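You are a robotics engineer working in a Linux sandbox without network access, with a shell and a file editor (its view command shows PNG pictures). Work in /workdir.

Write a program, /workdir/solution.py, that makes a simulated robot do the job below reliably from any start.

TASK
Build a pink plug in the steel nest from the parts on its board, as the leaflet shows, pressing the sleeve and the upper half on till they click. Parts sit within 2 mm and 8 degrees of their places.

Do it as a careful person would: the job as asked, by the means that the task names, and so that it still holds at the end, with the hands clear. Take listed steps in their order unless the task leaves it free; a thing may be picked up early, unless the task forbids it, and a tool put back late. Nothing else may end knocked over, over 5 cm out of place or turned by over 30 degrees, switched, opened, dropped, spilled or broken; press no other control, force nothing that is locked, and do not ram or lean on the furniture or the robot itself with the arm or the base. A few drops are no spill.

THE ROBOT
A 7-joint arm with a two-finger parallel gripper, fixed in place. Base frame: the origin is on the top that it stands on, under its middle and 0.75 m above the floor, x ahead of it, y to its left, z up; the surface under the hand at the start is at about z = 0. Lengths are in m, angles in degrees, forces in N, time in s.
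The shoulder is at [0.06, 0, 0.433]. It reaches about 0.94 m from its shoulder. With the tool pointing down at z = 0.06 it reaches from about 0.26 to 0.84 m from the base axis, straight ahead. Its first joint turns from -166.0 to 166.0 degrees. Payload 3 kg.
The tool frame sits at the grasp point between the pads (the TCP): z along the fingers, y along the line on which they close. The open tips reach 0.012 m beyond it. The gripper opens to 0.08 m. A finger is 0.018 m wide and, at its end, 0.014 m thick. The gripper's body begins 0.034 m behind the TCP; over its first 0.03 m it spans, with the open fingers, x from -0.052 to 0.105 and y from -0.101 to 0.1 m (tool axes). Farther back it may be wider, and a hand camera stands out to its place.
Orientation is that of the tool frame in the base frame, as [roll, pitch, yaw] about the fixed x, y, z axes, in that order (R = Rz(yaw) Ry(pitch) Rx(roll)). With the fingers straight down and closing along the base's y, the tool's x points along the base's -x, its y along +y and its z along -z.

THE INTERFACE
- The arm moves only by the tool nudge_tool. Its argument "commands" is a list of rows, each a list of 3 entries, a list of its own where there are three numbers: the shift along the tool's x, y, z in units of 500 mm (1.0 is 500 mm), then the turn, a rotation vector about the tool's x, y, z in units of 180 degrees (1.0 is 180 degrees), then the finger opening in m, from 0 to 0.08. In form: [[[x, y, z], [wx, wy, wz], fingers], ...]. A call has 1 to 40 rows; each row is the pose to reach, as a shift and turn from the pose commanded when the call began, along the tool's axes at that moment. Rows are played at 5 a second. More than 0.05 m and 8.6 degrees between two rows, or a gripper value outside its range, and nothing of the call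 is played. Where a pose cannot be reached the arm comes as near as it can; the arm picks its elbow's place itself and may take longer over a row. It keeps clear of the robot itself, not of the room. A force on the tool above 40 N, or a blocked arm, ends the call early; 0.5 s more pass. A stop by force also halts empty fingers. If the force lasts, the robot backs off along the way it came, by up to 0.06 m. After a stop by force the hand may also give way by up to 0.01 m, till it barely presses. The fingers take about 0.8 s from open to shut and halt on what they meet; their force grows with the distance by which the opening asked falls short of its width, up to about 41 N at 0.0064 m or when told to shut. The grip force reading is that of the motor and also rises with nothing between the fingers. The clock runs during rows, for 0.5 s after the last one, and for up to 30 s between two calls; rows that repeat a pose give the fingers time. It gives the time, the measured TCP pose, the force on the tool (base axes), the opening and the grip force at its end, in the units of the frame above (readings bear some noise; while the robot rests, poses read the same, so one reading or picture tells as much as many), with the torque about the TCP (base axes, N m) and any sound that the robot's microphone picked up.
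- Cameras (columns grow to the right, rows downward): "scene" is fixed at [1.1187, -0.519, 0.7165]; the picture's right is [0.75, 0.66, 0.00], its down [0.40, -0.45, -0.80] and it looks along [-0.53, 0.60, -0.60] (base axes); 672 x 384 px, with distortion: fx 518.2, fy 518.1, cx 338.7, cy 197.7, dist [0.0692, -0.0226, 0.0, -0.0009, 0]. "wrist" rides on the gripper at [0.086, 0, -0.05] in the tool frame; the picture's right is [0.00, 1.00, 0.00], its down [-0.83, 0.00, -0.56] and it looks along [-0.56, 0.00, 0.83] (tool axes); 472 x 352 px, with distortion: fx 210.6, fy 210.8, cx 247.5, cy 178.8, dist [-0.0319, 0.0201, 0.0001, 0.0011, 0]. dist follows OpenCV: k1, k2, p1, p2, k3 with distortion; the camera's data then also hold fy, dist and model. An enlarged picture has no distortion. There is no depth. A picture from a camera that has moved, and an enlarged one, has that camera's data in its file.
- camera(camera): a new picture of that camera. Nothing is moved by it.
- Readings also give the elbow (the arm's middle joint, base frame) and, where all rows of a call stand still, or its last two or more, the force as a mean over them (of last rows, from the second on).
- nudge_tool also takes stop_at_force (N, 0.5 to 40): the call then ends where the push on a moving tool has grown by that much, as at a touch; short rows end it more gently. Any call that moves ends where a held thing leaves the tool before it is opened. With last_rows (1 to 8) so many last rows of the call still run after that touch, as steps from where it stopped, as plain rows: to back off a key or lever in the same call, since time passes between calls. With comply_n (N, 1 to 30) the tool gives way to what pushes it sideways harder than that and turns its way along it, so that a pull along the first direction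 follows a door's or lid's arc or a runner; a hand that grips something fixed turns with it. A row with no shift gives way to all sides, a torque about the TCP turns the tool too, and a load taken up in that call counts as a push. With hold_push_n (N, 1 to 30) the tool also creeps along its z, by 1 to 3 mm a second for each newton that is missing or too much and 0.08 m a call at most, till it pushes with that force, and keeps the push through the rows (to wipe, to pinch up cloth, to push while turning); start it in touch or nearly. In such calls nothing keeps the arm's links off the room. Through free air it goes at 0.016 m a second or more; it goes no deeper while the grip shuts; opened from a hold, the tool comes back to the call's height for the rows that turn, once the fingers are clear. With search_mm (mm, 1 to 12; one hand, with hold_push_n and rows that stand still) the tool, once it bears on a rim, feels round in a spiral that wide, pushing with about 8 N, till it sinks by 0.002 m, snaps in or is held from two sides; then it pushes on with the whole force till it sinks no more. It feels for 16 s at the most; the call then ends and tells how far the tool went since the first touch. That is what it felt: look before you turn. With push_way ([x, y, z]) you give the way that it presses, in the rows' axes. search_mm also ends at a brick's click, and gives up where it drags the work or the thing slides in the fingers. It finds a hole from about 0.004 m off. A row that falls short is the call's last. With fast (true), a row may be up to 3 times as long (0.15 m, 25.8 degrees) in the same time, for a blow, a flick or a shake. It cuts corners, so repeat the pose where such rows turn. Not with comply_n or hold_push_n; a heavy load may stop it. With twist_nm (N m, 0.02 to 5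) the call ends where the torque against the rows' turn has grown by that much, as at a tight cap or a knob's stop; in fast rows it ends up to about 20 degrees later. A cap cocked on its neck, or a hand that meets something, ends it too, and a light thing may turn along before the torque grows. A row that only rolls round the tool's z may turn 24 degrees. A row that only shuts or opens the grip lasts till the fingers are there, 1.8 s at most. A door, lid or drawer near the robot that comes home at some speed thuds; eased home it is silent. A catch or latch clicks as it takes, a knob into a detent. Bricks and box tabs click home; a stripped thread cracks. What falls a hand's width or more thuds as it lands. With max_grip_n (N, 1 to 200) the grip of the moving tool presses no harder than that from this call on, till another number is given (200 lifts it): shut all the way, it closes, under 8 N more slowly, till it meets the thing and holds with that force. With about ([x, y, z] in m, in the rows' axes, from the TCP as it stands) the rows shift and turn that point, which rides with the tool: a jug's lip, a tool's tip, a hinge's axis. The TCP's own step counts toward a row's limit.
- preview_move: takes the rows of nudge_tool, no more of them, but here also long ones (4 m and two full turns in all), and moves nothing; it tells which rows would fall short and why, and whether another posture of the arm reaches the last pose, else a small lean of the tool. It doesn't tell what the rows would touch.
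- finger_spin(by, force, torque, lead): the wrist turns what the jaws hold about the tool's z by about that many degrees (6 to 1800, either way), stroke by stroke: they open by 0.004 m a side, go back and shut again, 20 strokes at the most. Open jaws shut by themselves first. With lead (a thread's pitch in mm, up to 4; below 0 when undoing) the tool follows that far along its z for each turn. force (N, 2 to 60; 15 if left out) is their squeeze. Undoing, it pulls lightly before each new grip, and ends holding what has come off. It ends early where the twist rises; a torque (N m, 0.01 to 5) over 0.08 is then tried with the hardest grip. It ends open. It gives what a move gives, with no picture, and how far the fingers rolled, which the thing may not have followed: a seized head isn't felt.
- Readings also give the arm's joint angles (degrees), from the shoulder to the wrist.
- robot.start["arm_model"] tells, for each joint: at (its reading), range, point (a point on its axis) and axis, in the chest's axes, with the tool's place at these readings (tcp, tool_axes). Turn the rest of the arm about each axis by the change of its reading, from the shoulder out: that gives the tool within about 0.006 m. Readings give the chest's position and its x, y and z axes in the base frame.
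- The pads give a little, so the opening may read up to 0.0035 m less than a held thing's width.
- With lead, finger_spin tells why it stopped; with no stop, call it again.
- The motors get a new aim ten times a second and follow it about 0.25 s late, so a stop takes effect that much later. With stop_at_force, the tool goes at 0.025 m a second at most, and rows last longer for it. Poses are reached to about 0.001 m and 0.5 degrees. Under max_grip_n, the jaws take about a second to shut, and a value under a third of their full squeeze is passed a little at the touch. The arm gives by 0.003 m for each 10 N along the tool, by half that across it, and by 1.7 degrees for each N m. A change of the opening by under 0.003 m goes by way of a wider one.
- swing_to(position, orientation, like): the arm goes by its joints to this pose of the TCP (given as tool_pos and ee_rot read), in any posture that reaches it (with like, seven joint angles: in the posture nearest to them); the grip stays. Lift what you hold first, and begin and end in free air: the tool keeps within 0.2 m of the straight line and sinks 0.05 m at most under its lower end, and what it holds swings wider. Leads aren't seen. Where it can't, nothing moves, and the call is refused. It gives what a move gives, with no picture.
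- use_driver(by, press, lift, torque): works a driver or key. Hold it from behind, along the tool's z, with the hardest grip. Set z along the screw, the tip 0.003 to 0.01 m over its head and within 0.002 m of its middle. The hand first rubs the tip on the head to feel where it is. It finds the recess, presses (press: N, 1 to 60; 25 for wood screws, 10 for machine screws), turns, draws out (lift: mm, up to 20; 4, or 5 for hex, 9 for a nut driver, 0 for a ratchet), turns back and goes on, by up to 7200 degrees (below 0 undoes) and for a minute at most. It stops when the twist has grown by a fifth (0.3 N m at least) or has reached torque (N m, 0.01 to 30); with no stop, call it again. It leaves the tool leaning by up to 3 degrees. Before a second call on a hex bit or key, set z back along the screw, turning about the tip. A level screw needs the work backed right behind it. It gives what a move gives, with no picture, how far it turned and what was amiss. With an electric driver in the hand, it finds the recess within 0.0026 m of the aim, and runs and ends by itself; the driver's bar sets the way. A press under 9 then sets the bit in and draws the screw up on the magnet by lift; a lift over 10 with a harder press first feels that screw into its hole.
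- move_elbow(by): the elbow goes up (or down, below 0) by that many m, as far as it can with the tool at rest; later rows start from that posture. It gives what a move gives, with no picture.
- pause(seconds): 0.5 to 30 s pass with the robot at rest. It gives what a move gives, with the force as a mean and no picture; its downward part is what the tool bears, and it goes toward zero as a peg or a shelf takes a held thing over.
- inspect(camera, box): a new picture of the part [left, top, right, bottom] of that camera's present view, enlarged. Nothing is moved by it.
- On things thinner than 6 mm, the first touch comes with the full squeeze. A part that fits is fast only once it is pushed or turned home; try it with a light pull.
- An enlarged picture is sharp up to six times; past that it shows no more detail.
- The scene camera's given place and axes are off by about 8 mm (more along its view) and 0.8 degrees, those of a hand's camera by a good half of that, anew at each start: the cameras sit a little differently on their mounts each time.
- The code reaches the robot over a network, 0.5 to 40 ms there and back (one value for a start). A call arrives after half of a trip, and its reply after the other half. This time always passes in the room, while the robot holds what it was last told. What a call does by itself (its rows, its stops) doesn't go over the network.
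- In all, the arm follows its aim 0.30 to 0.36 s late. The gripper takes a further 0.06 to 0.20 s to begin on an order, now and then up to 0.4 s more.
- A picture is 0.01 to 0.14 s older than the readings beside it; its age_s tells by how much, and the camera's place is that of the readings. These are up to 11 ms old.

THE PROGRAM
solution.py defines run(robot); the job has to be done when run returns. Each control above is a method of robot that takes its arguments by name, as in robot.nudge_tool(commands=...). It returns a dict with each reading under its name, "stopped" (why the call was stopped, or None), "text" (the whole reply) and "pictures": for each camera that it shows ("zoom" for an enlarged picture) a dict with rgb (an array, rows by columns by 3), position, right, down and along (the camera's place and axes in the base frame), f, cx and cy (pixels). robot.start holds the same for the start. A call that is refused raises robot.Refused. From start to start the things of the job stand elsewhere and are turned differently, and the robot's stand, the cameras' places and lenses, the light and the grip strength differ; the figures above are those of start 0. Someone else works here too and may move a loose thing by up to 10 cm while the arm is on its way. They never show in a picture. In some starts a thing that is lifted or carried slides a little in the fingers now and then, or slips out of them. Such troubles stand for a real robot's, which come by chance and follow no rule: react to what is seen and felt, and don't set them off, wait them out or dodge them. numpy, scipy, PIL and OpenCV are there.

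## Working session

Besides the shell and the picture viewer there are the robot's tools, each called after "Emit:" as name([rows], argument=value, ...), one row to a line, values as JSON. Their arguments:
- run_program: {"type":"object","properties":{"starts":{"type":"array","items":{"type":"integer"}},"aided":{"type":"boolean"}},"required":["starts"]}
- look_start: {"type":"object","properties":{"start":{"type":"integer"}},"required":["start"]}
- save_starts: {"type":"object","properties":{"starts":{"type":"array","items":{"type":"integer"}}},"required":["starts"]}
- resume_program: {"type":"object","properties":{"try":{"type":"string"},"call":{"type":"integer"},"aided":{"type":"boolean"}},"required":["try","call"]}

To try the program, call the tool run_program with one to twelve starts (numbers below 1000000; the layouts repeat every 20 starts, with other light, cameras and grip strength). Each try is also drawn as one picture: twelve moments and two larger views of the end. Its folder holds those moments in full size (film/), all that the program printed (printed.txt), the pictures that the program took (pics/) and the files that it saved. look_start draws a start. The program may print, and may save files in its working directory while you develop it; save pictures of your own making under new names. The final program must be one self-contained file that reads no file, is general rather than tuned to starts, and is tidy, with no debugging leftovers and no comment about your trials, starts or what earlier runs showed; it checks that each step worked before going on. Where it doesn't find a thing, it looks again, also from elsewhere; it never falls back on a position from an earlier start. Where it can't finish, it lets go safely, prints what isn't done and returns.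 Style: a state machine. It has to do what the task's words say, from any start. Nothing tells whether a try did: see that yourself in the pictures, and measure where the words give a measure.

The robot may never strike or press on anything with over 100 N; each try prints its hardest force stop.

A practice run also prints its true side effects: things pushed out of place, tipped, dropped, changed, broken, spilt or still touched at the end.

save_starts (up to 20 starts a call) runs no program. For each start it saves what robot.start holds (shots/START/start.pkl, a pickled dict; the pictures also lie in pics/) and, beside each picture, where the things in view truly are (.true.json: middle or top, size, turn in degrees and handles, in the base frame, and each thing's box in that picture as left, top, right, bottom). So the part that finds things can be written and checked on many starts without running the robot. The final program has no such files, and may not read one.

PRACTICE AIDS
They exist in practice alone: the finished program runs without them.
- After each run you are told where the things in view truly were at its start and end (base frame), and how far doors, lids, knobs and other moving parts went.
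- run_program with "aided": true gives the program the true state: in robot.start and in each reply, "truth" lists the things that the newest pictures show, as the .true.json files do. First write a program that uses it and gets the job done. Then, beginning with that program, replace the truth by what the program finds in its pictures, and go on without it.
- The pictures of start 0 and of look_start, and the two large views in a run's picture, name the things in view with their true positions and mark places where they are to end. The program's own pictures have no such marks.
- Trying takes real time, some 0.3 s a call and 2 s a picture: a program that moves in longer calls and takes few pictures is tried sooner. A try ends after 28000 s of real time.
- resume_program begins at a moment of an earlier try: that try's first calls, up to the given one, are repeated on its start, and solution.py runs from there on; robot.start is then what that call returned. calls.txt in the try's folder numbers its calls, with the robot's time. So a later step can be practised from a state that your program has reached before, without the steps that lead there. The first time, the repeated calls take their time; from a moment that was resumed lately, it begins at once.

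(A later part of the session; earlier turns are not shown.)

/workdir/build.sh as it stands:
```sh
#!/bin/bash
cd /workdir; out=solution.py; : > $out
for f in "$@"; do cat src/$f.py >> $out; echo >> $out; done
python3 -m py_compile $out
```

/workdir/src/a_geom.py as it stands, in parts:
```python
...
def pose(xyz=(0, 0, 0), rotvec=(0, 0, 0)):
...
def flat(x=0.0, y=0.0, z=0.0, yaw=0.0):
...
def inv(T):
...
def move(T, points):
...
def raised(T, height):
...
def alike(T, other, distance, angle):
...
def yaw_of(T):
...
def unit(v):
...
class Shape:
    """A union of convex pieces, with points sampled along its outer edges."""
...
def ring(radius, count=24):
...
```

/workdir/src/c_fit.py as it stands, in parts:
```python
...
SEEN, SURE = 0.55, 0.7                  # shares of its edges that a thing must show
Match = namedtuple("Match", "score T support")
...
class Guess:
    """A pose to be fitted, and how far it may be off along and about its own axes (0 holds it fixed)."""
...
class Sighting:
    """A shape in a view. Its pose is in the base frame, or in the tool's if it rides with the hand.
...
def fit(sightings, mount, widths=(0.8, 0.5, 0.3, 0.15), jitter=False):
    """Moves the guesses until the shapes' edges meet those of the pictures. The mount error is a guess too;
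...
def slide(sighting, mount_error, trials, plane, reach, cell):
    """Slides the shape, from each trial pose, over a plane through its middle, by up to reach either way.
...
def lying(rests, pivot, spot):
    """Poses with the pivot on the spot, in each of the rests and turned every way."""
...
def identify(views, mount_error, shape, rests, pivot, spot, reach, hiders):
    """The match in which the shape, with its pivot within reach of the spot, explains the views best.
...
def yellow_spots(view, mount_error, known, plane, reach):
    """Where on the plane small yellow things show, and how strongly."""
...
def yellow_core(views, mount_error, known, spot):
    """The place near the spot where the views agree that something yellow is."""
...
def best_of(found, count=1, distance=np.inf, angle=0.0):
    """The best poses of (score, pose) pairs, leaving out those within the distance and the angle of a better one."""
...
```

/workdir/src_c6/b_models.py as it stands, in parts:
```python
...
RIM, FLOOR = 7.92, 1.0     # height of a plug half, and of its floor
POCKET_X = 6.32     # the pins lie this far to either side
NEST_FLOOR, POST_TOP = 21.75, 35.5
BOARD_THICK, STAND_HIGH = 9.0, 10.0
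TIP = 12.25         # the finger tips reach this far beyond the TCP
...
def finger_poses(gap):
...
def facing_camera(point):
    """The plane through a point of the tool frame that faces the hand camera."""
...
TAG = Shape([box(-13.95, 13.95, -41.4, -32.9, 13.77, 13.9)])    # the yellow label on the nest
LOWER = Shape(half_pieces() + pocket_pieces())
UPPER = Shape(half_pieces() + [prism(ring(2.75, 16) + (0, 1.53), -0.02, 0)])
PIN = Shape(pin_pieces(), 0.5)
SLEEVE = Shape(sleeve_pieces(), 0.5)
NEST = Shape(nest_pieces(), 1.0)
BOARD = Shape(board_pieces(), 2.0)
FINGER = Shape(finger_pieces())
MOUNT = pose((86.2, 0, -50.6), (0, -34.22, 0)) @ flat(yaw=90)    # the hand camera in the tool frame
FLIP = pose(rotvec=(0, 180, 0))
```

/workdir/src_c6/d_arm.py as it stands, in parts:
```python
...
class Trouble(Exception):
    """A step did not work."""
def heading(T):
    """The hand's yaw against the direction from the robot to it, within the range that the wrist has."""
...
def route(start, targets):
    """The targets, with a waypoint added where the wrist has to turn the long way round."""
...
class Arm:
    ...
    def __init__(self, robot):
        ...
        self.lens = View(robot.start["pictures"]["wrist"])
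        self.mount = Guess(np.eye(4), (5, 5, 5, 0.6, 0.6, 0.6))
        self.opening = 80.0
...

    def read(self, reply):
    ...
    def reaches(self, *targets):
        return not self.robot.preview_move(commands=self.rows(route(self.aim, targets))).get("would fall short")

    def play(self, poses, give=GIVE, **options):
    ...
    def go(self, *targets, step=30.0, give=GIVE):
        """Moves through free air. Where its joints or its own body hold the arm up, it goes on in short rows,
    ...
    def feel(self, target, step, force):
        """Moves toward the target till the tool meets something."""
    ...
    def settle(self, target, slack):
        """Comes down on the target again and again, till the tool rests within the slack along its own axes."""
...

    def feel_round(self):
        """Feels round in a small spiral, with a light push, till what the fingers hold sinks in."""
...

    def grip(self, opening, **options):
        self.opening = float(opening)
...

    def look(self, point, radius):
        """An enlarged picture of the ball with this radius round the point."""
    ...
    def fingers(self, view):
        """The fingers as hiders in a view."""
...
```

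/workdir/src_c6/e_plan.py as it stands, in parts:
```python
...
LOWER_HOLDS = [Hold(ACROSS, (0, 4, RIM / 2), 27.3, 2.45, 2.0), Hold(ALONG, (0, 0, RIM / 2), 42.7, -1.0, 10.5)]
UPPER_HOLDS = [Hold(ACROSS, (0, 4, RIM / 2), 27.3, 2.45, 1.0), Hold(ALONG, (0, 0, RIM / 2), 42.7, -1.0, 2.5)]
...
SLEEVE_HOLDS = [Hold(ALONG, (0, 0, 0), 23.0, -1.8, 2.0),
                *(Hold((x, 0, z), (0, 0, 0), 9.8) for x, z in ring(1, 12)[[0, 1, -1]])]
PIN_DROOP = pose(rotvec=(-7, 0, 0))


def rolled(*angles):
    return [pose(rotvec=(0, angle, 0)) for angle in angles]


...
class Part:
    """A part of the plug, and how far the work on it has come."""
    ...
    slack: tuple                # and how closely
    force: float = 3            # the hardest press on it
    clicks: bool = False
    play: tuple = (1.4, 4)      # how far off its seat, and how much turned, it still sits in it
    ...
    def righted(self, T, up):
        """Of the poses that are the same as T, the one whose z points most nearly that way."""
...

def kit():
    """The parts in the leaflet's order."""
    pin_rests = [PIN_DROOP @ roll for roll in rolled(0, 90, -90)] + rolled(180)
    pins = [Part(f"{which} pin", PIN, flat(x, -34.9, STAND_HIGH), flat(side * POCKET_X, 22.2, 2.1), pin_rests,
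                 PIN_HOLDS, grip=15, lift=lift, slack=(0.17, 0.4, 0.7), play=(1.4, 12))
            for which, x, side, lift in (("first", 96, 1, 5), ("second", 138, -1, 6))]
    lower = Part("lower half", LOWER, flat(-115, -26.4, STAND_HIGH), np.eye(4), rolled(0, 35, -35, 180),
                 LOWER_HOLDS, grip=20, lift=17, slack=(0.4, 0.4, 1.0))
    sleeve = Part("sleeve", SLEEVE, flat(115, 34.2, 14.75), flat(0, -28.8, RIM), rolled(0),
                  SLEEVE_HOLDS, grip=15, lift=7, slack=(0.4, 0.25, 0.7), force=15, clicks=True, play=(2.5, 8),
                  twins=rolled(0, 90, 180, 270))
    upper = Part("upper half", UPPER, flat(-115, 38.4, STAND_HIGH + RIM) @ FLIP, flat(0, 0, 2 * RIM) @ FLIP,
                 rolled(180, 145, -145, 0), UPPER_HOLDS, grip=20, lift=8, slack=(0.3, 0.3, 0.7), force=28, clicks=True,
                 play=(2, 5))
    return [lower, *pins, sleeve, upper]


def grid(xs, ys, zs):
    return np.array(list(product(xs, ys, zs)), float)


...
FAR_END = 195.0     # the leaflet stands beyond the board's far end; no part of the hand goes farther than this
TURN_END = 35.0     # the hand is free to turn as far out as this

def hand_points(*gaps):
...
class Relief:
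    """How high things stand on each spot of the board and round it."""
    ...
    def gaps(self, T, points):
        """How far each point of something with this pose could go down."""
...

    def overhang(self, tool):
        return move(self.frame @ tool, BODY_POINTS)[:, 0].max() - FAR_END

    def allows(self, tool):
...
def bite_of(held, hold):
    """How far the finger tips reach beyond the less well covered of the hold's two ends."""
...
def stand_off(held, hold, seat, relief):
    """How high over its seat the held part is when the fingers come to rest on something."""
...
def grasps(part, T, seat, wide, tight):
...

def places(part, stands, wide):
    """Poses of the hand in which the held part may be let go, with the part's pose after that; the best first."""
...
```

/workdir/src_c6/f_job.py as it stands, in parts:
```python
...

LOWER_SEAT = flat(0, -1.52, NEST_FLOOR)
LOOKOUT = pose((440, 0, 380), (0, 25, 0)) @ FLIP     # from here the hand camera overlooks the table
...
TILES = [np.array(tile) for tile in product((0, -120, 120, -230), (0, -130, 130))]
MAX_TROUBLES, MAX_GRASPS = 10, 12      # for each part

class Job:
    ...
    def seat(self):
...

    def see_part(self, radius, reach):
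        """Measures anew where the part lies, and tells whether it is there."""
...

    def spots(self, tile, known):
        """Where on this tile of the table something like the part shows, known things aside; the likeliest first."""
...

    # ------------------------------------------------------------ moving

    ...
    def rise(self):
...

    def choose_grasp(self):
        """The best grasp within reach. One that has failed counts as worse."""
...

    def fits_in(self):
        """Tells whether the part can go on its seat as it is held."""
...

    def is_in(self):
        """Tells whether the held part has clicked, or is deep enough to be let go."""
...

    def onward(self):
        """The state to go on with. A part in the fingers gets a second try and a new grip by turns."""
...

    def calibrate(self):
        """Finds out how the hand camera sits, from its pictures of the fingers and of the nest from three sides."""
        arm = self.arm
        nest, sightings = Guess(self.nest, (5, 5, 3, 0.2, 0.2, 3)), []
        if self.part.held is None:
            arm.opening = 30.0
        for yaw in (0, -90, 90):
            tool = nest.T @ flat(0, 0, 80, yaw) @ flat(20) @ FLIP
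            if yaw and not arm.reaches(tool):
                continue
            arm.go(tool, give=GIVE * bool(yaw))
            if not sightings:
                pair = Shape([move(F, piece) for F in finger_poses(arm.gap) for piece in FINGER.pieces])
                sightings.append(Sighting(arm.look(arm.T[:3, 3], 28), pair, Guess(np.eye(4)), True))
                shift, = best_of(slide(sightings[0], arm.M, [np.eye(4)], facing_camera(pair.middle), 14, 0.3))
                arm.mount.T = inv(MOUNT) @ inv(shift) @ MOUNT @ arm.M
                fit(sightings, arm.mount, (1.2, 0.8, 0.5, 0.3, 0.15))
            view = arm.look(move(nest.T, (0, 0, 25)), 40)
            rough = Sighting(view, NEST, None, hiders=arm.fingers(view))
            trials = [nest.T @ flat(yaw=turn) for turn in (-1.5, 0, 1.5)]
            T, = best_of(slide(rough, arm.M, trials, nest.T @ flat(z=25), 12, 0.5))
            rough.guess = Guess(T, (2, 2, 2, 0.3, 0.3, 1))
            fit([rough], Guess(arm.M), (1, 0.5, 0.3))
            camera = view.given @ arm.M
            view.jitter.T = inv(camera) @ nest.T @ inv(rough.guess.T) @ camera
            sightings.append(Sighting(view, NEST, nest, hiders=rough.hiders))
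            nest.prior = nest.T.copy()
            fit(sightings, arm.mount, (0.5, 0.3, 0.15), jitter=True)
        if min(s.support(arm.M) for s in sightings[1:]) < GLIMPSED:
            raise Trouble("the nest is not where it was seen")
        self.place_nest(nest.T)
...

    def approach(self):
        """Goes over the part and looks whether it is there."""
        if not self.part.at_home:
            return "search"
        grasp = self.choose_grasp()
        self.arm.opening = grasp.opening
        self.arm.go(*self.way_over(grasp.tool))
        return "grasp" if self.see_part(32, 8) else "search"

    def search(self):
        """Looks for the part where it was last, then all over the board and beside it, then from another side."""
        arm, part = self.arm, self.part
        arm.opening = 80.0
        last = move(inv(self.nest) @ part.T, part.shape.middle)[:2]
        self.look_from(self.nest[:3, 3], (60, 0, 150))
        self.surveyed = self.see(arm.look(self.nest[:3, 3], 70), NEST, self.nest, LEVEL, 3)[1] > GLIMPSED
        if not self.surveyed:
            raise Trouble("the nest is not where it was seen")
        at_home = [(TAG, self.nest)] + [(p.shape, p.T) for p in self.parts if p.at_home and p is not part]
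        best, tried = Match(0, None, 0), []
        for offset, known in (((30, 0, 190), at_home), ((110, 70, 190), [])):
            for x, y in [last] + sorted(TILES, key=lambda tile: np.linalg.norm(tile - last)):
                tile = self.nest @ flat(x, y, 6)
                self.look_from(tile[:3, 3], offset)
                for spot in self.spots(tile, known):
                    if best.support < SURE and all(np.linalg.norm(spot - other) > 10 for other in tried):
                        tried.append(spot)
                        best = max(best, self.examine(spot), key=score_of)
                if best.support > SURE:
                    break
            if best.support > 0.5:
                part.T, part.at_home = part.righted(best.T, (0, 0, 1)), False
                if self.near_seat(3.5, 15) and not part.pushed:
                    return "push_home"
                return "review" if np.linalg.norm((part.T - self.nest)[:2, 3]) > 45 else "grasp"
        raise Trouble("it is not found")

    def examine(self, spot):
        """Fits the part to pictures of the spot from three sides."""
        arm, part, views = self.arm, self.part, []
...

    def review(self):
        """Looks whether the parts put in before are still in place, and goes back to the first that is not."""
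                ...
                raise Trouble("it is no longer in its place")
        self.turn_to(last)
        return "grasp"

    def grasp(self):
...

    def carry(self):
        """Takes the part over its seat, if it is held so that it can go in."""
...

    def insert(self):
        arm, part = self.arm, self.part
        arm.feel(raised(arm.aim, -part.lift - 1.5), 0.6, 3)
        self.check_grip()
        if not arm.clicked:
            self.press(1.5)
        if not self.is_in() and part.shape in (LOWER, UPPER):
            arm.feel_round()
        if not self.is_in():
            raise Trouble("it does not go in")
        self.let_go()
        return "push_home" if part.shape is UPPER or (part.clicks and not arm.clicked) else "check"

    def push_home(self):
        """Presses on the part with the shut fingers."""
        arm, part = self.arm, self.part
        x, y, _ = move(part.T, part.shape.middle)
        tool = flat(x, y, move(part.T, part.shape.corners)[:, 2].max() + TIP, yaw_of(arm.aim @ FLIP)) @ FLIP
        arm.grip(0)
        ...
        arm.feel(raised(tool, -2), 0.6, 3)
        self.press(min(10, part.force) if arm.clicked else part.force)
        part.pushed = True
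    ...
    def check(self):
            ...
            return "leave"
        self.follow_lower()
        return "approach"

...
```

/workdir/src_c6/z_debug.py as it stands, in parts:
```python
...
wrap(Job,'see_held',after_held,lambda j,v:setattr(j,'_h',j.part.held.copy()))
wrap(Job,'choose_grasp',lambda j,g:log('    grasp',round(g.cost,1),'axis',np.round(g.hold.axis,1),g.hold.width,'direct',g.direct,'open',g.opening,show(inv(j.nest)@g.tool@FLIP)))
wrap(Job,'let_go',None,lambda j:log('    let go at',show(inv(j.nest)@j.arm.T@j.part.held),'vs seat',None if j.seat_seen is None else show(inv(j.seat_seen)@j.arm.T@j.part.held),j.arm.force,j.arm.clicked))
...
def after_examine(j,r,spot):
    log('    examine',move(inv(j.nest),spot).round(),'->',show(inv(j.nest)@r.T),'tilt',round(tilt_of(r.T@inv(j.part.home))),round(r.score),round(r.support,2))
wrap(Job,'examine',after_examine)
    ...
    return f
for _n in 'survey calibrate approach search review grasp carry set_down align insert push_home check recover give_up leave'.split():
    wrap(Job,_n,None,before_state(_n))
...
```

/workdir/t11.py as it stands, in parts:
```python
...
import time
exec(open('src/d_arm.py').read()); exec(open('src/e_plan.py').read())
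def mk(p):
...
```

```bash
cd /workdir && cat t18.py && python3 - <<'E'
import re
p='src/e_plan.py'; s=open(p).read()
s=s.replace('''PIN_DROOP = pose(rotvec=(-7, 0, 0))


def rolled(*angles):
    return [pose(rotvec=(0, angle, 0)) for angle in angles]
''','''SHIFTS = [flat(*xy) for xy in ((0.6, 0), (-0.6, 0), (0, -0.7), (0, 0.7), (1.2, 0), (-1.2, 0))]


def rolled(*angles, pitch=0):
    return [pose(rotvec=(pitch, 0, 0)) @ pose(rotvec=(0, angle, 0)) for angle in angles]
''')
s=s.replace('''    force: float = 3            # the hardest press on it
''','''    tries: list                 # how it is shifted or turned if it does not go in at once
    core: tuple = None          # the middle of its body, if it is yellow
    force: float = 3            # the hardest press on it
''')
a=s.index('def kit():'); b=s.index('def grid(')
s=s[:a]+'''def kit():
    """The parts in the leaflet's order."""
    pin_rests = rolled(0, 90, -90, pitch=-7) + rolled(180) + rolled(0, 90, -90, 180, pitch=30)
    sleeve_rests = [rest for pitch in (0, 40, -40, 90, -90) for rest in rolled(0, 45, pitch=pitch)]
    lower = Part("lower half", LOWER, flat(-115, -26.4, STAND_HIGH), np.eye(4), rolled(0, 35, -35, 180), LOWER_HOLDS,
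                 grip=20, lift=17, slack=(0.4, 0.4, 1.0), tries=SHIFTS)
    pins = [Part(f"{which} pin", PIN, flat(x, -34.9, STAND_HIGH), flat(side * POCKET_X, 22.2, 2.1), pin_rests,
                 PIN_HOLDS, grip=15, lift=lift, slack=(0.17, 0.4, 0.7), tries=[flat(0.4), flat(-0.4)] + SHIFTS[2:4],
                 core=(0, -10.3, 4.5), play=(1.4, 12))
            for which, x, side, lift in (("first", 96, 1, 5), ("second", 138, -1, 6))]
    sleeve = Part("sleeve", SLEEVE, flat(115, 34.2, 14.75), flat(0, -28.8, RIM), sleeve_rests, SLEEVE_HOLDS,
                  grip=15, lift=7, slack=(0.4, 0.25, 0.7), tries=rolled(4, -4) + SHIFTS[2:4] + rolled(8, -8),
                  core=(0, 0, 0), force=15, clicks=True, play=(2.5, 8), twins=rolled(0, 90, 180, 270))
    upper = Part("upper half", UPPER, flat(-115, 38.4, STAND_HIGH + RIM) @ FLIP, flat(0, 0, 2 * RIM) @ FLIP,
                 rolled(180, 145, -145, 0), UPPER_HOLDS, grip=20, lift=8, slack=(0.3, 0.3, 0.7), tries=SHIFTS,
                 force=28, clicks=True, play=(2, 5))
    return [lower, *pins, sleeve, upper]


'''+s[b:]
s=s.replace('''    def overhang(self, tool):''','''    def landing(self, eye, point):
        """Where a small thing lies that shows on the line from the eye through the point."""
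        line = point + np.outer(np.arange(-70, 40), unit(point - eye))
        return line[np.argmax(self.gaps(np.eye(4), line) < 4)]

    def overhang(self, tool):''')
open(p,'w').write(s)

p='src/d_arm.py'; s=open(p).read()
s=s.replace('(5, 5, 5, 0.6, 0.6, 0.6)','(5, 5, 8, 0.6, 0.6, 0.6)')
a=s.index('    def feel_round('); b=s.index('    def grip(')
s=s[:a]+s[b:]
open(p,'w').write(s)
E
grep -n "preview" runs/039_start70/log.txt | head -5; grep -B2 -A8 "^calibrate" runs/039_start70/log.txt | cut -c1-200
```

```text
exec(''.join(open(f'src/{f}.py').read()+'\n' for f in 'a_geom b_models c_fit d_arm e_plan f_job'.split()))
np.set_printoptions(suppress=True,linewidth=200)
def show(T): return np.round(np.r_[T[:3,3],rotvec_of(T)],1)
nest=flat(269.3,-240.9,8.9,-44.85)
parts=kit()
for p in parts: p.T=nest@p.home
parts[0].T=nest@LOWER_SEAT; parts[1].T=parts[0].T@parts[1].seat
p=parts[2]; T=nest@pose((13.8,8.25,31),(7.6,-59.1,-24.2))
things=[(BOARD,nest),(NEST,nest)]+[(q.shape,q.T) for q in parts if q is not p]
w,t=Relief(nest,things,1.0),Relief(nest,things,0.5)
for g in grasps(p,T,parts[0].T@p.seat,w,t)[:20]: print(round(g.cost,1),g.hold.axis,g.direct,g.opening,show(inv(nest)@g.tool@FLIP),round(heading(g.tool)),round(bite_of(inv(g.tool)@T,g.hold),1))
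5:      preview row 2 (row 2: joint 7 at its end (1 is at the shoulder); short by 0.008 m and 95.0 degrees; another posture of
148:      preview row 2 (row 2: joint 4 at its end (1 is at the shoulder); short by 0.108 m and 0.0 degrees; another posture of 
152:      preview row 2, 3, 4, 5 (row 2: joint 4 at its end (1 is at the shoulder); short by 0.09 m and 0.0 degrees; no clear po
153:      preview row 2, 3, 4, 5 (row 2: joint 4 at its end (1 is at the shoulder); short by 0.061 m and 0.0 degrees; another po
154:      preview row 2, 3, 4, 5 (row 2: joint 4 at its end (1 is at the shoulder); short by 0.031 m and 0.0 degrees; another po
    nest? [ 334. -236.    9.    0.    0.  -45.] [ 335.82 -237.4     8.79    0.04    0.05  -44.86] 0.71
    nest? [ 335.82 -237.4     8.79    0.04    0.05  -44.86] [ 336.78 -237.86    5.63    0.08    0.01  -44.98] 0.91
calibrate [lower half] call 9 t 5.8 cpu 1
      preview row 2 (row 2: joint 7 at its end (1 is at the shoulder); short by 0.008 m and 95.0 degrees; another posture of
    mount [-0.09  2.67  1.01 -0.3   0.18  0.21] nest [ 339.8  -240.5     9.12    0.11   -0.13  -44.98]
approach [lower half] call 16 t 12.3 cpu 1
    grasp 0.6 axis [1. 0. 0.] 27.3 direct True open 37.3 [-115.    -22.4    23.76    0.     -0.     90.  ]
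    see 1 low [-114.97  -27.13   10.43   -0.02    0.01    0.06] 0.93
grasp [lower half] call 19 t 19.2 cpu 2
    grasp 0.6 axis [1. 0. 0.] 27.3 direct True open 37.3 [-114.97  -23.13   24.19   -0.01    0.02   90.06]
    see 2 low [-114.84  -27.52   10.49   -0.01    0.06    0.04] 0.9
```

```bash
cd /workdir && python3 - <<'E'
p='src/d_arm.py'; s=open(p).read()
s=s.replace('''        return not self.robot.preview_move(commands=self.rows(route(self.aim, targets))).get("would fall short")
''','''        """Tells whether the arm can go through the targets. A turn may go on past 180 degrees from row to row."""
        rows = self.rows(route(self.aim, targets))
        for before, row in zip(rows, rows[1:]):
            other_way = list(row[1] - 2 * unit(np.array(row[1])))
            row[1] = min(row[1], other_way, key=lambda turn: np.linalg.norm(np.subtract(turn, before[1])))
        return not self.robot.preview_move(commands=rows).get("would fall short")
''')
open(p,'w').write(s)

p='src/f_job.py'; s=open(p).read()
def sub(old,new,cnt=1):
    global s
    assert s.count(old)>=1,old
    s=s.replace(old,new)
def block(start,end,new):
    global s
    a=s.index(start); b=s.index(end,a); s=s[:a]+new+s[b:]
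sub('LOWER_SEAT = flat(0, -1.52, NEST_FLOOR)','LOWER_SEAT = flat(0, -1.52, 22.0)')
block('    def spots(','    # ------------------------------------------------------------ moving','''    def yellow_things(self):
        return [(TAG, self.nest)] + [(p.shape, p.T) for p in self.parts if p.core and p is not self.part]

    def spots(self, tile):
        """Where on this tile of the table something like the part shows, the likeliest first."""
        arm, part = self.arm, self.part
        view = arm.look(tile[:3, 3], 100)
        if part.core:
            found = yellow_spots(view, arm.M, self.yellow_things(), tile, 80)
        else:
            trials = lying(part.rests, part.shape.middle, tile[:3, 3])
            found = slide(Sighting(view, part.shape, None), arm.M, trials, tile, 75, 0.9)
            found = [(score, pose(move(T, part.shape.middle))) for score, T in found if score > 0.2]
        eye, relief = view.camera(arm.M)[:3, 3], self.relief(0)
        return [relief.landing(eye, T[:3, 3]) for T in best_of(found, 4, 12, 180)]

    def examine(self, spot):
        """Fits the part to pictures of the spot from three sides. Another part in its known place is no match."""
        arm, part, views = self.arm, self.part, []
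        for offset in ((80, 0, 80), (10, -60, 80), (10, 60, 80)):
            self.look_from(spot, offset)
            views.append(arm.look(spot, 40))
        pivot, reach = part.shape.middle, 20
        if part.core:
            pivot, spot, reach = np.array(part.core), yellow_core(views, arm.M, self.yellow_things(), spot), 8
        match = identify(views, arm.M, part.shape, part.rests, pivot, spot, reach, self.things())
        apart = [np.linalg.norm(move(match.T, part.shape.middle) - move(T, shape.middle)) for shape, T in self.things()]
        return match if min(apart) > 4 else NO_MATCH

''')
sub('MAX_TROUBLES, MAX_GRASPS','NO_MATCH = Match(0, None, 0)\nMAX_TROUBLES, MAX_GRASPS')
block('    def calibrate(','    def approach(','''    def calibrate(self):
        """Finds out how the hand camera sits, from its pictures of the fingers and of the nest from three sides."""
        arm = self.arm
        if self.part.held is None:
            arm.opening = 30.0
        nest = Guess(self.nest, (5, 5, 8, 0.2, 0.2, 3))
        above = flat(20, 0, 80) @ FLIP
        arm.go(nest.T @ above, give=0)
        sightings = [self.see_fingers()]
        for yaw in (0, -90, 90):
            tool = nest.T @ flat(yaw=yaw) @ above
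            if yaw and not arm.reaches(tool):
                continue
            if yaw:
                arm.go(tool)
            view = arm.look(move(nest.T, (0, 0, 25)), 40)
            T = self.see_nest_near(view, nest.T, [0] if yaw else range(-18, 19, 3))
            nest.T = nest.T if yaw else T
            camera = view.given @ arm.M
            view.jitter.T = inv(camera) @ nest.T @ inv(T) @ camera
            sightings.append(Sighting(view, NEST, nest, hiders=arm.fingers(view)))
            nest.prior = flat(*nest.T[:3, 3], yaw_of(nest.T))
            fit(sightings, arm.mount, (0.5, 0.3, 0.15), jitter=True)
        if min(s.support(arm.M) for s in sightings[1:]) < GLIMPSED:
            raise Trouble("the nest is not where it was seen")
        self.place_nest(nest.T)
        self.surveyed = True
        return self.onward()

''')
sub('''    def see_part(''','''    def see_nest_near(self, view, T, heights):
        """The pose of the nest in a close view. Its distance is the least sure, so several are tried."""
        M, hiders, centre = self.arm.M, self.arm.fingers(view), (0, 0, 25)
        trials = [T @ flat(0, 0, z, yaw) for yaw in (-1.5, 0, 1.5) for z in heights]
        T, = best_of(slide(Sighting(view, NEST, None, hiders=hiders), M, trials, T @ pose(centre), 16, 0.5))
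        sight = unit(move(T, centre) - view.camera(M)[:3, 3])
        guesses = [Guess(pose(shift * sight) @ T, (4, 4, 4, 0.3, 0.3, 1)) for shift in range(-4, 5, 2)]
        sightings = [Sighting(view, NEST, guess, hiders=hiders) for guess in guesses]
        for sighting in sightings:
            fit([sighting], Guess(M), (0.5, 0.3, 0.15))
        return max(sightings, key=lambda s: s.support(M)).guess.T

    def see_fingers(self):
        """Makes a first estimate of how the hand camera sits, from where it shows the fingers."""
        arm = self.arm
        pair = Shape([move(F, piece) for F in finger_poses(arm.gap) for piece in FINGER.pieces])
        sighting = Sighting(arm.look(arm.T[:3, 3], 28), pair, Guess(np.eye(4)), True)
        plane = facing_camera(pair.middle)
        trials = [pose(depth * plane[:3, 2]) for depth in range(-18, 19, 3)]
        shift, = best_of(slide(sighting, arm.M, trials, plane, 14, 0.3))
        arm.mount.T = inv(MOUNT) @ inv(shift) @ MOUNT @ arm.M
        fit([sighting], arm.mount, (1.2, 0.8, 0.5, 0.3, 0.15))
        return sighting

    def see_part(''')
block('    def search(','    def review(','''    def search(self):
        """Looks for the part where it was last, then all over the board and beside it, then from another side."""
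        arm, part = self.arm, self.part
        arm.opening = 80.0
        self.look_from(self.nest[:3, 3], (60, 0, 150))
        nest, support = self.see(arm.look(self.nest[:3, 3], 70), NEST, self.nest, FLUSH, 6)
        self.surveyed = support > GLIMPSED
        if not self.surveyed:
            raise Trouble("the nest is not where it was seen")
        self.place_nest(nest)
        last = move(inv(self.nest) @ part.T, part.shape.middle)[:2]
        best, tried = NO_MATCH, []
        for offset in ((30, 0, 190), (110, 70, 190)):
            for x, y in [last] + sorted(TILES, key=lambda tile: np.linalg.norm(tile - last)):
                tile = self.nest @ flat(x, y, 6)
                self.look_from(tile[:3, 3], offset)
                for spot in self.spots(tile):
                    if best.support < SURE and all(np.linalg.norm(spot - other) > 10 for other in tried):
                        tried.append(spot)
                        best = max(best, self.examine(spot), key=score_of)
                if best.support > SURE:
                    break
            if best.support > 0.5:
                part.T, part.at_home = part.righted(best.T, (0, 0, 1)), False
                if self.near_seat(3.5, 6) and not part.pushed:
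                    return "push_home"
                return "review" if np.linalg.norm((part.T - self.nest)[:2, 3]) > 45 else "grasp"
        raise Trouble("it is not found")

''')
block('    def is_in(','    def onward(','''    def height(self):
        """How high over its seat the held part is."""
        return (self.arm.T @ self.part.held - self.seat_seen)[2, 3]

    def goes_in(self):
        """Lowers the held part with a light push. Tells whether it has clicked or is deep enough to be let go."""
        arm, part = self.arm, self.part
        arm.feel(raised(arm.aim, -self.height() - 1.5), 0.6, 3)
        self.check_grip()
        if not arm.clicked:
            self.press(1.5)
            self.check_grip()
        return arm.clicked or (part.shape is not SLEEVE and self.height() < part.hold.leeway + 1)

''')
block('    def insert(','    def push_home(','''    def insert(self):
        """Puts the part in. Where it bears on an edge, it is lifted a little and tried again next to there."""
        arm, part = self.arm, self.part
        lowest, tries = np.inf, []
        while not self.goes_in():
            if self.height() < lowest - 1:
                lowest = self.height()
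                tries = [arm.T @ part.held @ change @ inv(part.held) for change in part.tries]
            if not tries:
                raise Trouble("it does not go in")
            arm.go(raised(arm.aim, 3.5), step=3)
            arm.settle(raised(tries.pop(0), 3), part.slack)
        self.let_go()
        return "push_home" if part.shape is UPPER else "check"

''')
open(p,'w').write(s)

p='src/z_debug.py'; s=open(p).read()
s='\n'.join(l for l in s.split('\n') if 'feel_round' not in l)
s+='''wrap(Job,'goes_in',lambda j,r:log('    goes_in',r,'h',round(j.height(),2),'pred',round(stand_off(j.part.held,j.part.hold,j.seat(),j.relief(0.5)),2),round(stand_off(j.part.held,j.part.hold,j.seat(),j.relief(0)),2),show(inv(j.seat_seen)@j.arm.T@j.part.held),j.arm.force,j.arm.clicked))
'''
open(p,'w').write(s)
E
cat > t24.py <<'E'
exec(open('t18.py').read().split("nest=flat")[0])
import time
def trial(name,nest,k,xyz,rv):
    parts=kit()
    for p in parts: p.T=nest@p.home
    parts[0].T=nest@LOWER_SEAT
    for q in parts[1:k]: q.T=parts[0].T@q.seat
    p=parts[k]; T=nest@pose(xyz,rv)
    things=[(BOARD,nest),(NEST,nest)]+[(q.shape,q.T) for q in parts if q is not p]
    for m in (1.0,0.3):
        w,t=Relief(nest,things,m),Relief(nest,things,0.5); G=grasps(p,T,parts[0].T@p.seat,w,t)
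        print(name,m,len(G))
        for g in G[:3]: print('  ',round(g.cost,1),g.hold.axis,g.direct,g.opening,show(inv(nest)@g.tool@FLIP),round(heading(g.tool)),round(bite_of(inv(g.tool)@T,g.hold),1))
N=flat(460,70,9,0)
trial('41',N,1,(69.9,-12.9,2.9),(-30.5,87,20.9))
trial('62',N,1,(13.2,14.4,32.7),(10,-86.7,-19.7))
E
python3 t24.py; grep examine runs/041_start41/log.txt | head -3
```

```text
41 1.0 0
41 0.3 0
62 1.0 0
62 0.3 1
   40.7 [0. 0. 1.] False 14.6 [  7.5   2.6  41.5  31.   32.8 -92.5] -106 1.0
    examine [ 78. -20.   6.] -> [ 69.84 -12.89   2.05 -30.54  87.03  20.89] tilt 91 483 0.86
    examine [ 78. -20.   6.] -> [ 69.91 -12.92   2.17 -30.55  87.17  20.78] tilt 92 489 0.86
    examine [ 78. -20.   6.] -> [ 69.77 -12.86   2.15 -30.5   87.04  20.91] tilt 91 490 0.87
```

```bash
cd /workdir && cat > t25.py <<'E'
exec(open('t18.py').read().split("nest=flat")[0])
import time,sys
N=flat(460,70,9,0)
def setup(k):
    parts=kit()
    for p in parts: p.T=N@p.home
    parts[0].T=N@LOWER_SEAT
    for q in parts[1:k]: q.T=parts[0].T@q.seat
    p=parts[k]
    return parts,p,[(BOARD,N),(NEST,N)]+[(q.shape,q.T) for q in parts if q is not p]
if __name__=='__main__':
  rng=np.random.default_rng(0)
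  ims=[]
  for k in (1,3):
    parts,p,things=setup(k)
    w,t,z,n=Relief(N,things,1.0),Relief(N,things,0.5),Relief(N,things,0),Relief(N,things,0.3)
    h=z.height[720-200:720+200,720-340:720+340]
    im=cv2.resize(cv2.cvtColor(np.clip(h*5+60,0,255).astype(np.uint8),cv2.COLOR_GRAY2BGR),None,fx=2,fy=2,interpolation=0)
    cnt=[0,0,0]
    while sum(cnt)<150:
        rest=p.rests[rng.choice([0,1,2,1,2]) if k==1 else 0]
        T=N@flat(rng.uniform(-20,130),rng.uniform(-55,50),0,rng.uniform(0,360))@rest
        g=z.gaps(T,p.shape.point); T=raised(T,-g.min())
        under=z.gaps(T,p.shape.point)-(move(inv(N)@T,p.shape.point)[:,2])
        if np.ptp(under)>0.5: continue
        seat=parts[0].T@p.seat
        r=0 if grasps(p,T,seat,w,t) else 1 if grasps(p,T,seat,n,t) else 2
        cnt[r]+=1
        uv=(move(inv(N)@T,[(0,-14,3),(0,14,3)])[:,:2]*4+(680,400)).astype(int)
        col=[(0,255,0),(0,255,255),(0,0,255)][r]
        cv2.line(im,tuple(uv[0]),tuple(uv[1]),col,1); cv2.circle(im,tuple(uv[0]),5,col,-1)
    print(cnt); ims.append(im[60:-60,400:])
  cv2.imwrite('/tmp/m.png',np.vstack(ims))
E
time python3 t25.py
```

```text
[94, 5, 51]
[84, 4, 62]
real	0m22.272s
user	0m22.689s
sys	0m0.076s
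```

View /tmp/m.png

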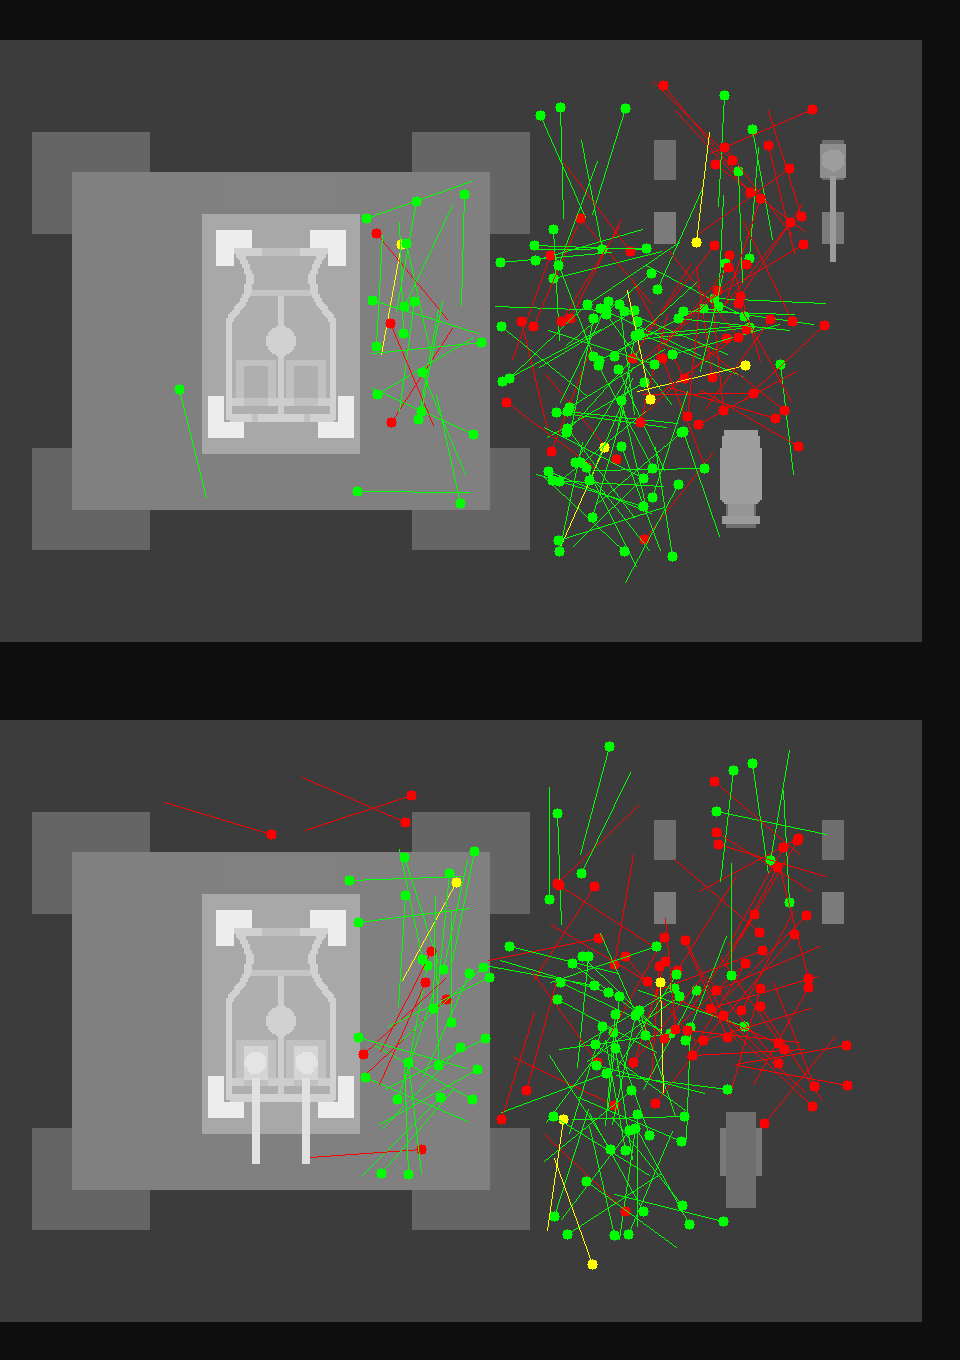

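```bash
cd /workdir && cat > ed.py <<'E'
class Ed:
    def __init__(s,p): s.p=p; s.s=open(p).read()
    def sub(s,old,new):
        assert s.s.count(old)==1,(s.s.count(old),old)
        s.s=s.s.replace(old,new)
    def block(s,start,end,new):
        a=s.s.index(start); b=s.s.index(end,a) if end else len(s.s); s.s=s.s[:a]+new+s.s[b:]
    def __enter__(s): return s
    def __exit__(s,t,*a):
        if t is None: open(s.p,'w').write(s.s)
E
python3 - <<'E'
from ed import Ed
with Ed('src/e_plan.py') as e:
    e.sub('''def places(part, stands, wide):''','''def on_top(part, point, yaw):
    """The pose in which the shut fingers touch the part from above, over this point of it."""
    x, y, _ = move(part.T, point)
    return flat(x, y, move(part.T, part.shape.corners)[:, 2].max() + TIP, yaw) @ FLIP


def drags(part, seat, wide, tight):
    """Ways to pull the part to a more open place, as the first and last pose of the shut fingers on its top."""
    hand, points = hand_points(0), part.shape.point
    tools = [on_top(part, part.core or part.shape.middle, yaw_of(wide.board) + yaw) @ flat(x, y)
             for x, y in product((0, 3, -3), (0, 8, -8)) for yaw in (0, 30, -30, 60, -60, 90, -90)]
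    found = []
    for way, length in product(ring(1, 12), (10, 20, 30)):
        shifts = [flat(*way * step) for step in np.arange(0, length + 1, 2.5)]
        tool = next((T for T in tools if wide.allows(T) and wide.allows(shifts[-1] @ T)
                     and all(wide.gaps(S @ T, hand).min() > 1.5 for S in shifts)), None)
        if tool is not None:
            stuck = [np.mean(tight.gaps(S @ part.T, points) < -1.5) for S in shifts]
            end = raised(shifts[-1] @ part.T, -max(0, tight.gaps(shifts[-1] @ part.T, points).min()))
            choice = len(grasps(part, end, seat, wide, tight))
            far = np.linalg.norm(move(wide.frame @ end, part.shape.middle)[:2] - OPEN_SPOT)
            found.append((length / 10 + 60 * (max(stuck) - stuck[0]) + far / 10 - 3 * np.log1p(choice),
                          tool, shifts[-1] @ tool))
    return found


def places(part, stands, wide):''')
    e.sub('''TURN_END = 35.0 ''','''OPEN_SPOT = (80, 12)    # where the board is the most open
TURN_END = 35.0 ''')
with Ed('src/f_job.py') as e:
    e.block('    def choose_grasp(','    def fits_in(','''    def tried(self, tool):
        """What a pose of the tool costs for having been used in vain."""
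        return 10 * sum(alike(tool, T, 10, 6) for T in self.part.misses)

    def choose_grasp(self):
        """The best grasp within reach, if there is one. Room and reach to spare are given up last."""
        part, seat = self.part, self.seat()
        for margin, spare in ((1.0, 1), (1.0, 0), (0.3, 0)):
            found, out_of_reach = grasps(part, part.T, seat, self.relief(margin), self.relief(0.5)), []
            for grasp in sorted(found, key=lambda g: g.cost + self.tried(g.tool)):
                if not any(alike(grasp.tool, T, 30, 6) for T in out_of_reach):
                    last = seat @ inv(part.T) @ grasp.tool
                    onward = [self.over(grasp.tool), self.over(last), last] if grasp.direct else []
                    if self.gets_to(grasp.tool, *onward, spare=spare):
                        return grasp
                    out_of_reach.append(grasp.tool)
        return None

    def touch(self, tool):
        """Brings the shut fingers down on the part."""
        arm = self.arm
        arm.grip(0)
        arm.go(*self.way_over(tool))
        arm.go(raised(tool, 4), step=10)
        arm.feel(raised(tool, -2), 0.6, 3)

''')
    e.sub('''        if not self.part.at_home:
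            return "search"
        grasp = self.choose_grasp()
''','''        grasp = self.part.at_home and self.choose_grasp()
        if not grasp:
            return "search"
''')
    e.sub('''        self.turn_to(last)
        return "grasp"
''','''        self.turn_to(last)
        return "approach" if last.at_home else "grasp"
''')
    e.sub('''        grasp = self.choose_grasp()
        held = inv''','''        grasp = self.choose_grasp()
        if not grasp or abs(part.T[2, 1]) > 0.8 or len(part.misses) % 4 == 3:
            return "drag"
        held = inv''')
    e.sub('''    def carry(self):''','''    def drag(self):
        """Pulls a part that cannot be gripped where it lies to a more open place, or over if it stands on end."""
        arm, part = self.arm, self.part
        found = drags(part, self.seat(), self.relief(1.0), self.relief(0))
        for _, start, end in sorted(found, key=lambda f: f[0] + self.tried(f[2])):
            if self.gets_to(start, end, spare=0):
                part.misses += (end,)
                self.touch(start)
                self.press(3)
                arm.go(end @ inv(start) @ arm.aim, step=2)
                part.T, part.pushed = end @ inv(start) @ part.T, False
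                self.rise()
                return "search"
        raise Trouble("the hand cannot get at it")

    def carry(self):''')
    e.block('''        x, y, _ = move(part.T, part.shape.middle)
        tool = flat(''','''        self.press(min(10''','''        self.touch(on_top(part, part.shape.middle, yaw_of(arm.aim @ FLIP)))
''')
    e.sub('''        self.follow_lower()
        return "approach"''','''        self.follow_lower()
        return "review" if part.troubles and self.part.at_home else "approach"''')
with Ed('src/z_debug.py') as e:
    e.sub("lambda j,g:log('    grasp'","lambda j,g:log('    no grasp') if g is None else log('    grasp'")
    e.sub("review grasp carry","review grasp drag carry")
    e.sub("    log('    examine'","    if r.T is None: return log('    examine: known part')\n    log('    examine'")
    e.s+="""wrap(Job,'touch',lambda j,r,T:log('    touch',show(inv(j.nest)@T@FLIP),'at',show(inv(j.nest)@j.arm.T@FLIP),j.arm.force))
"""
E
cat > t26.py <<'E'
exec(open('t25.py').read().split("if __name__")[0])
rng=np.random.default_rng(0)
ims=[]
for k in (1,3):
    parts,p,things=setup(k)
    w,t,z,n=Relief(N,things,1.0),Relief(N,things,0.5),Relief(N,things,0),Relief(N,things,0.3)
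    h=z.height[720-200:720+200,720-340:720+340]
    im=cv2.resize(cv2.cvtColor(np.clip(h*5+60,0,255).astype(np.uint8),cv2.COLOR_GRAY2BGR),None,fx=2,fy=2,interpolation=0)
    cnt=[0,0,0]; t0=time.process_time()
    while sum(cnt)<16:
        rest=p.rests[rng.choice([0,1,2,1,2]) if k==1 else 0]
        T=N@flat(rng.uniform(-20,150),rng.uniform(-55,50),0,rng.uniform(0,360))@rest
        g=z.gaps(T,p.shape.point); T=raised(T,-g.min())
        under=z.gaps(T,p.shape.point)-(move(inv(N)@T,p.shape.point)[:,2])
        if np.ptp(under)>0.5: continue
        seat=parts[0].T@p.seat
        if grasps(p,T,seat,n,t): continue
        p.T=T; D=sorted(drags(p,seat,w,z),key=score_of)
        r=2
        if D:
            E=D[0][2]@inv(D[0][1])@T; E=raised(E,-max(0,z.gaps(E,p.shape.point).min())); r=0 if grasps(p,E,seat,w,t) else 1
            uv=(np.array([move(inv(N)@P,p.core)[:2] for P in (T,E)])*4+(680,400)).astype(int); cv2.arrowedLine(im,tuple(uv[0]),tuple(uv[1]),(255,255,0),1)
        cnt[r]+=1
        uv=(move(inv(N)@T,[(0,-12,3),(0,12,3)])[:,:2]*4+(680,400)).astype(int)
        col=[(0,255,0),(0,255,255),(0,0,255)][r]
        cv2.line(im,tuple(uv[0]),tuple(uv[1]),col,1); cv2.circle(im,tuple(uv[0]),5,col,-1)
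    print(cnt,(time.process_time()-t0)/16); ims.append(im[60:-60,400:])
cv2.imwrite('/tmp/m.png',np.vstack(ims))
E
OMP_NUM_THREADS=1 python3 t26.py
```

```text
[8, 4, 4] 0.598369822
[9, 6, 1] 0.8309999621874999
```

View /tmp/m.png

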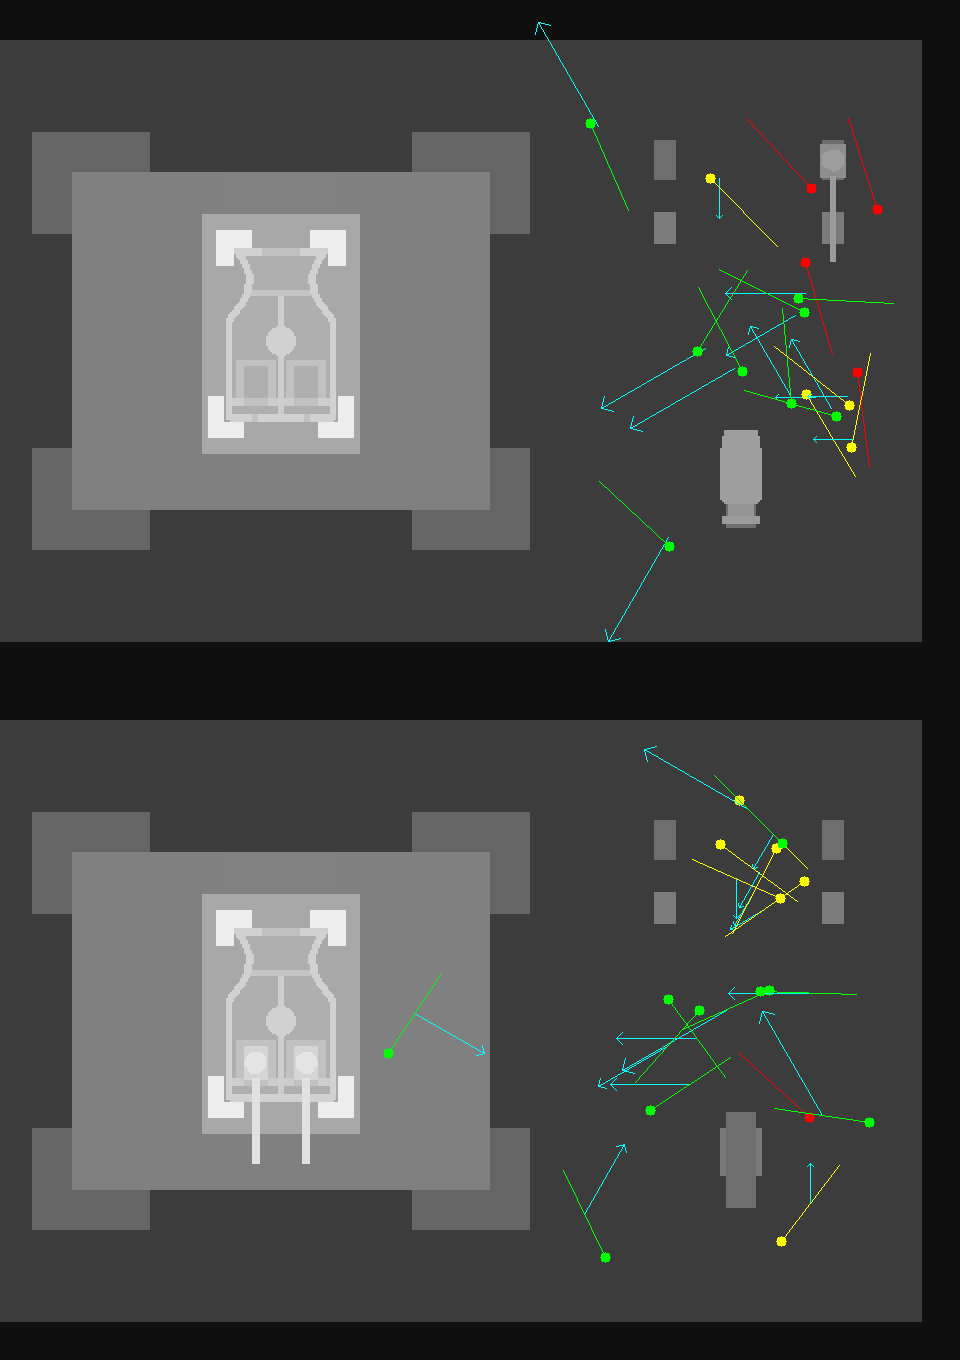

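```bash
cd /workdir && python3 - <<'E'
import json,glob,numpy as np
for s in range(40,60):
    f=glob.glob(f'shots/{s}/pics/*scene.true.json')[0]; d=json.load(open(f))
    L=d if isinstance(d,list) else d.get('things',d)
    if s==40: print(json.dumps(L)[:1800])
    break
E
```

```text
[{"name": "lower plug half", "centre": [0.345, 0.044, 0.023], "size": [0.028, 0.043, 0.008], "yaw": 0.0, "tilt": 0, "foot_top_z": [0.019, 0.027], "box": [266, 165, 286, 178]}, {"name": "terminal pin", "centre": [0.556, 0.036, 0.024], "size": [0.006, 0.029, 0.01], "yaw": 0.0, "tilt": 0, "foot_top_z": [0.019, 0.029], "box": [319, 214, 331, 223]}, {"name": "terminal pin", "centre": [0.598, 0.036, 0.024], "size": [0.006, 0.029, 0.01], "yaw": 0.0, "tilt": 0, "foot_top_z": [0.019, 0.029], "box": [331, 224, 343, 234]}, {"name": "cord sleeve", "centre": [0.575, 0.105, 0.024], "size": [0.01, 0.023, 0.01], "yaw": 0.0, "tilt": 0, "foot_top_z": [0.019, 0.029], "box": [351, 206, 362, 214]}, {"name": "upper plug half", "centre": [0.345, 0.109, 0.023], "size": [0.028, 0.043, 0.008], "yaw": 0.0, "tilt": 0, "foot_top_z": [0.019, 0.027], "box": [289, 157, 309, 169]}, {"name": "steel plug nest", "centre": [0.46, 0.07, 0.027], "size": [0.104, 0.084, 0.036], "yaw": 0.0, "tilt": 0, "foot_top_z": [0.009, 0.044], "box": [285, 175, 341, 212]}, {"name": "plug work board", "centre": [0.46, 0.07, 0.011], "size": [0.32, 0.15, 0.022], "yaw": 0.0, "tilt": 0, "foot_top_z": [0.0, 0.022], "box": [250, 155, 379, 250]}]
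```

View /workdir/start0/pics/000_scene.png

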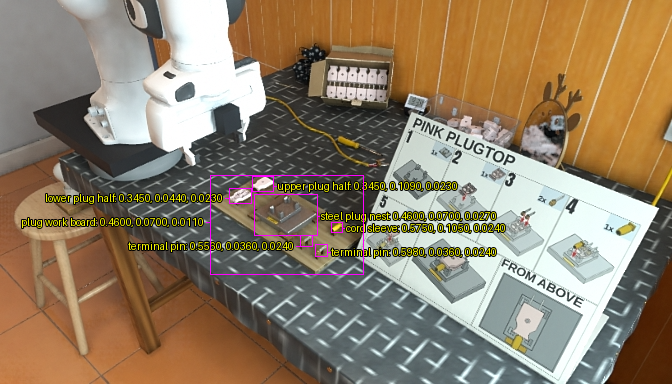

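```bash
cd /workdir && python3 - <<'E'
from ed import Ed
with Ed('src/e_plan.py') as e:
    e.sub("product((0, 3, -3), (0, 8, -8))","product((0, 4, -4), (0, 7, -7, 12, -12))")
    e.sub('''            far = np.linalg.norm(move(wide.frame @ end, part.shape.middle)[:2] - OPEN_SPOT)
''','''            spot = move(wide.frame @ end, part.shape.middle)[:2]
            far = np.linalg.norm(spot - OPEN_SPOT) + 10 * max(0, abs(spot[1]) - 52)
''')
E
OMP_NUM_THREADS=1 python3 t26.py; ./build.sh a_geom b_models c_fit d_arm e_plan f_job z_debug; python3 -m pyflakes solution.py 2>&1 | head
```

```text
[10, 4, 2] 0.746229839875
[9, 7, 0] 0.94636446625
python3.13: No module named pyflakes
```

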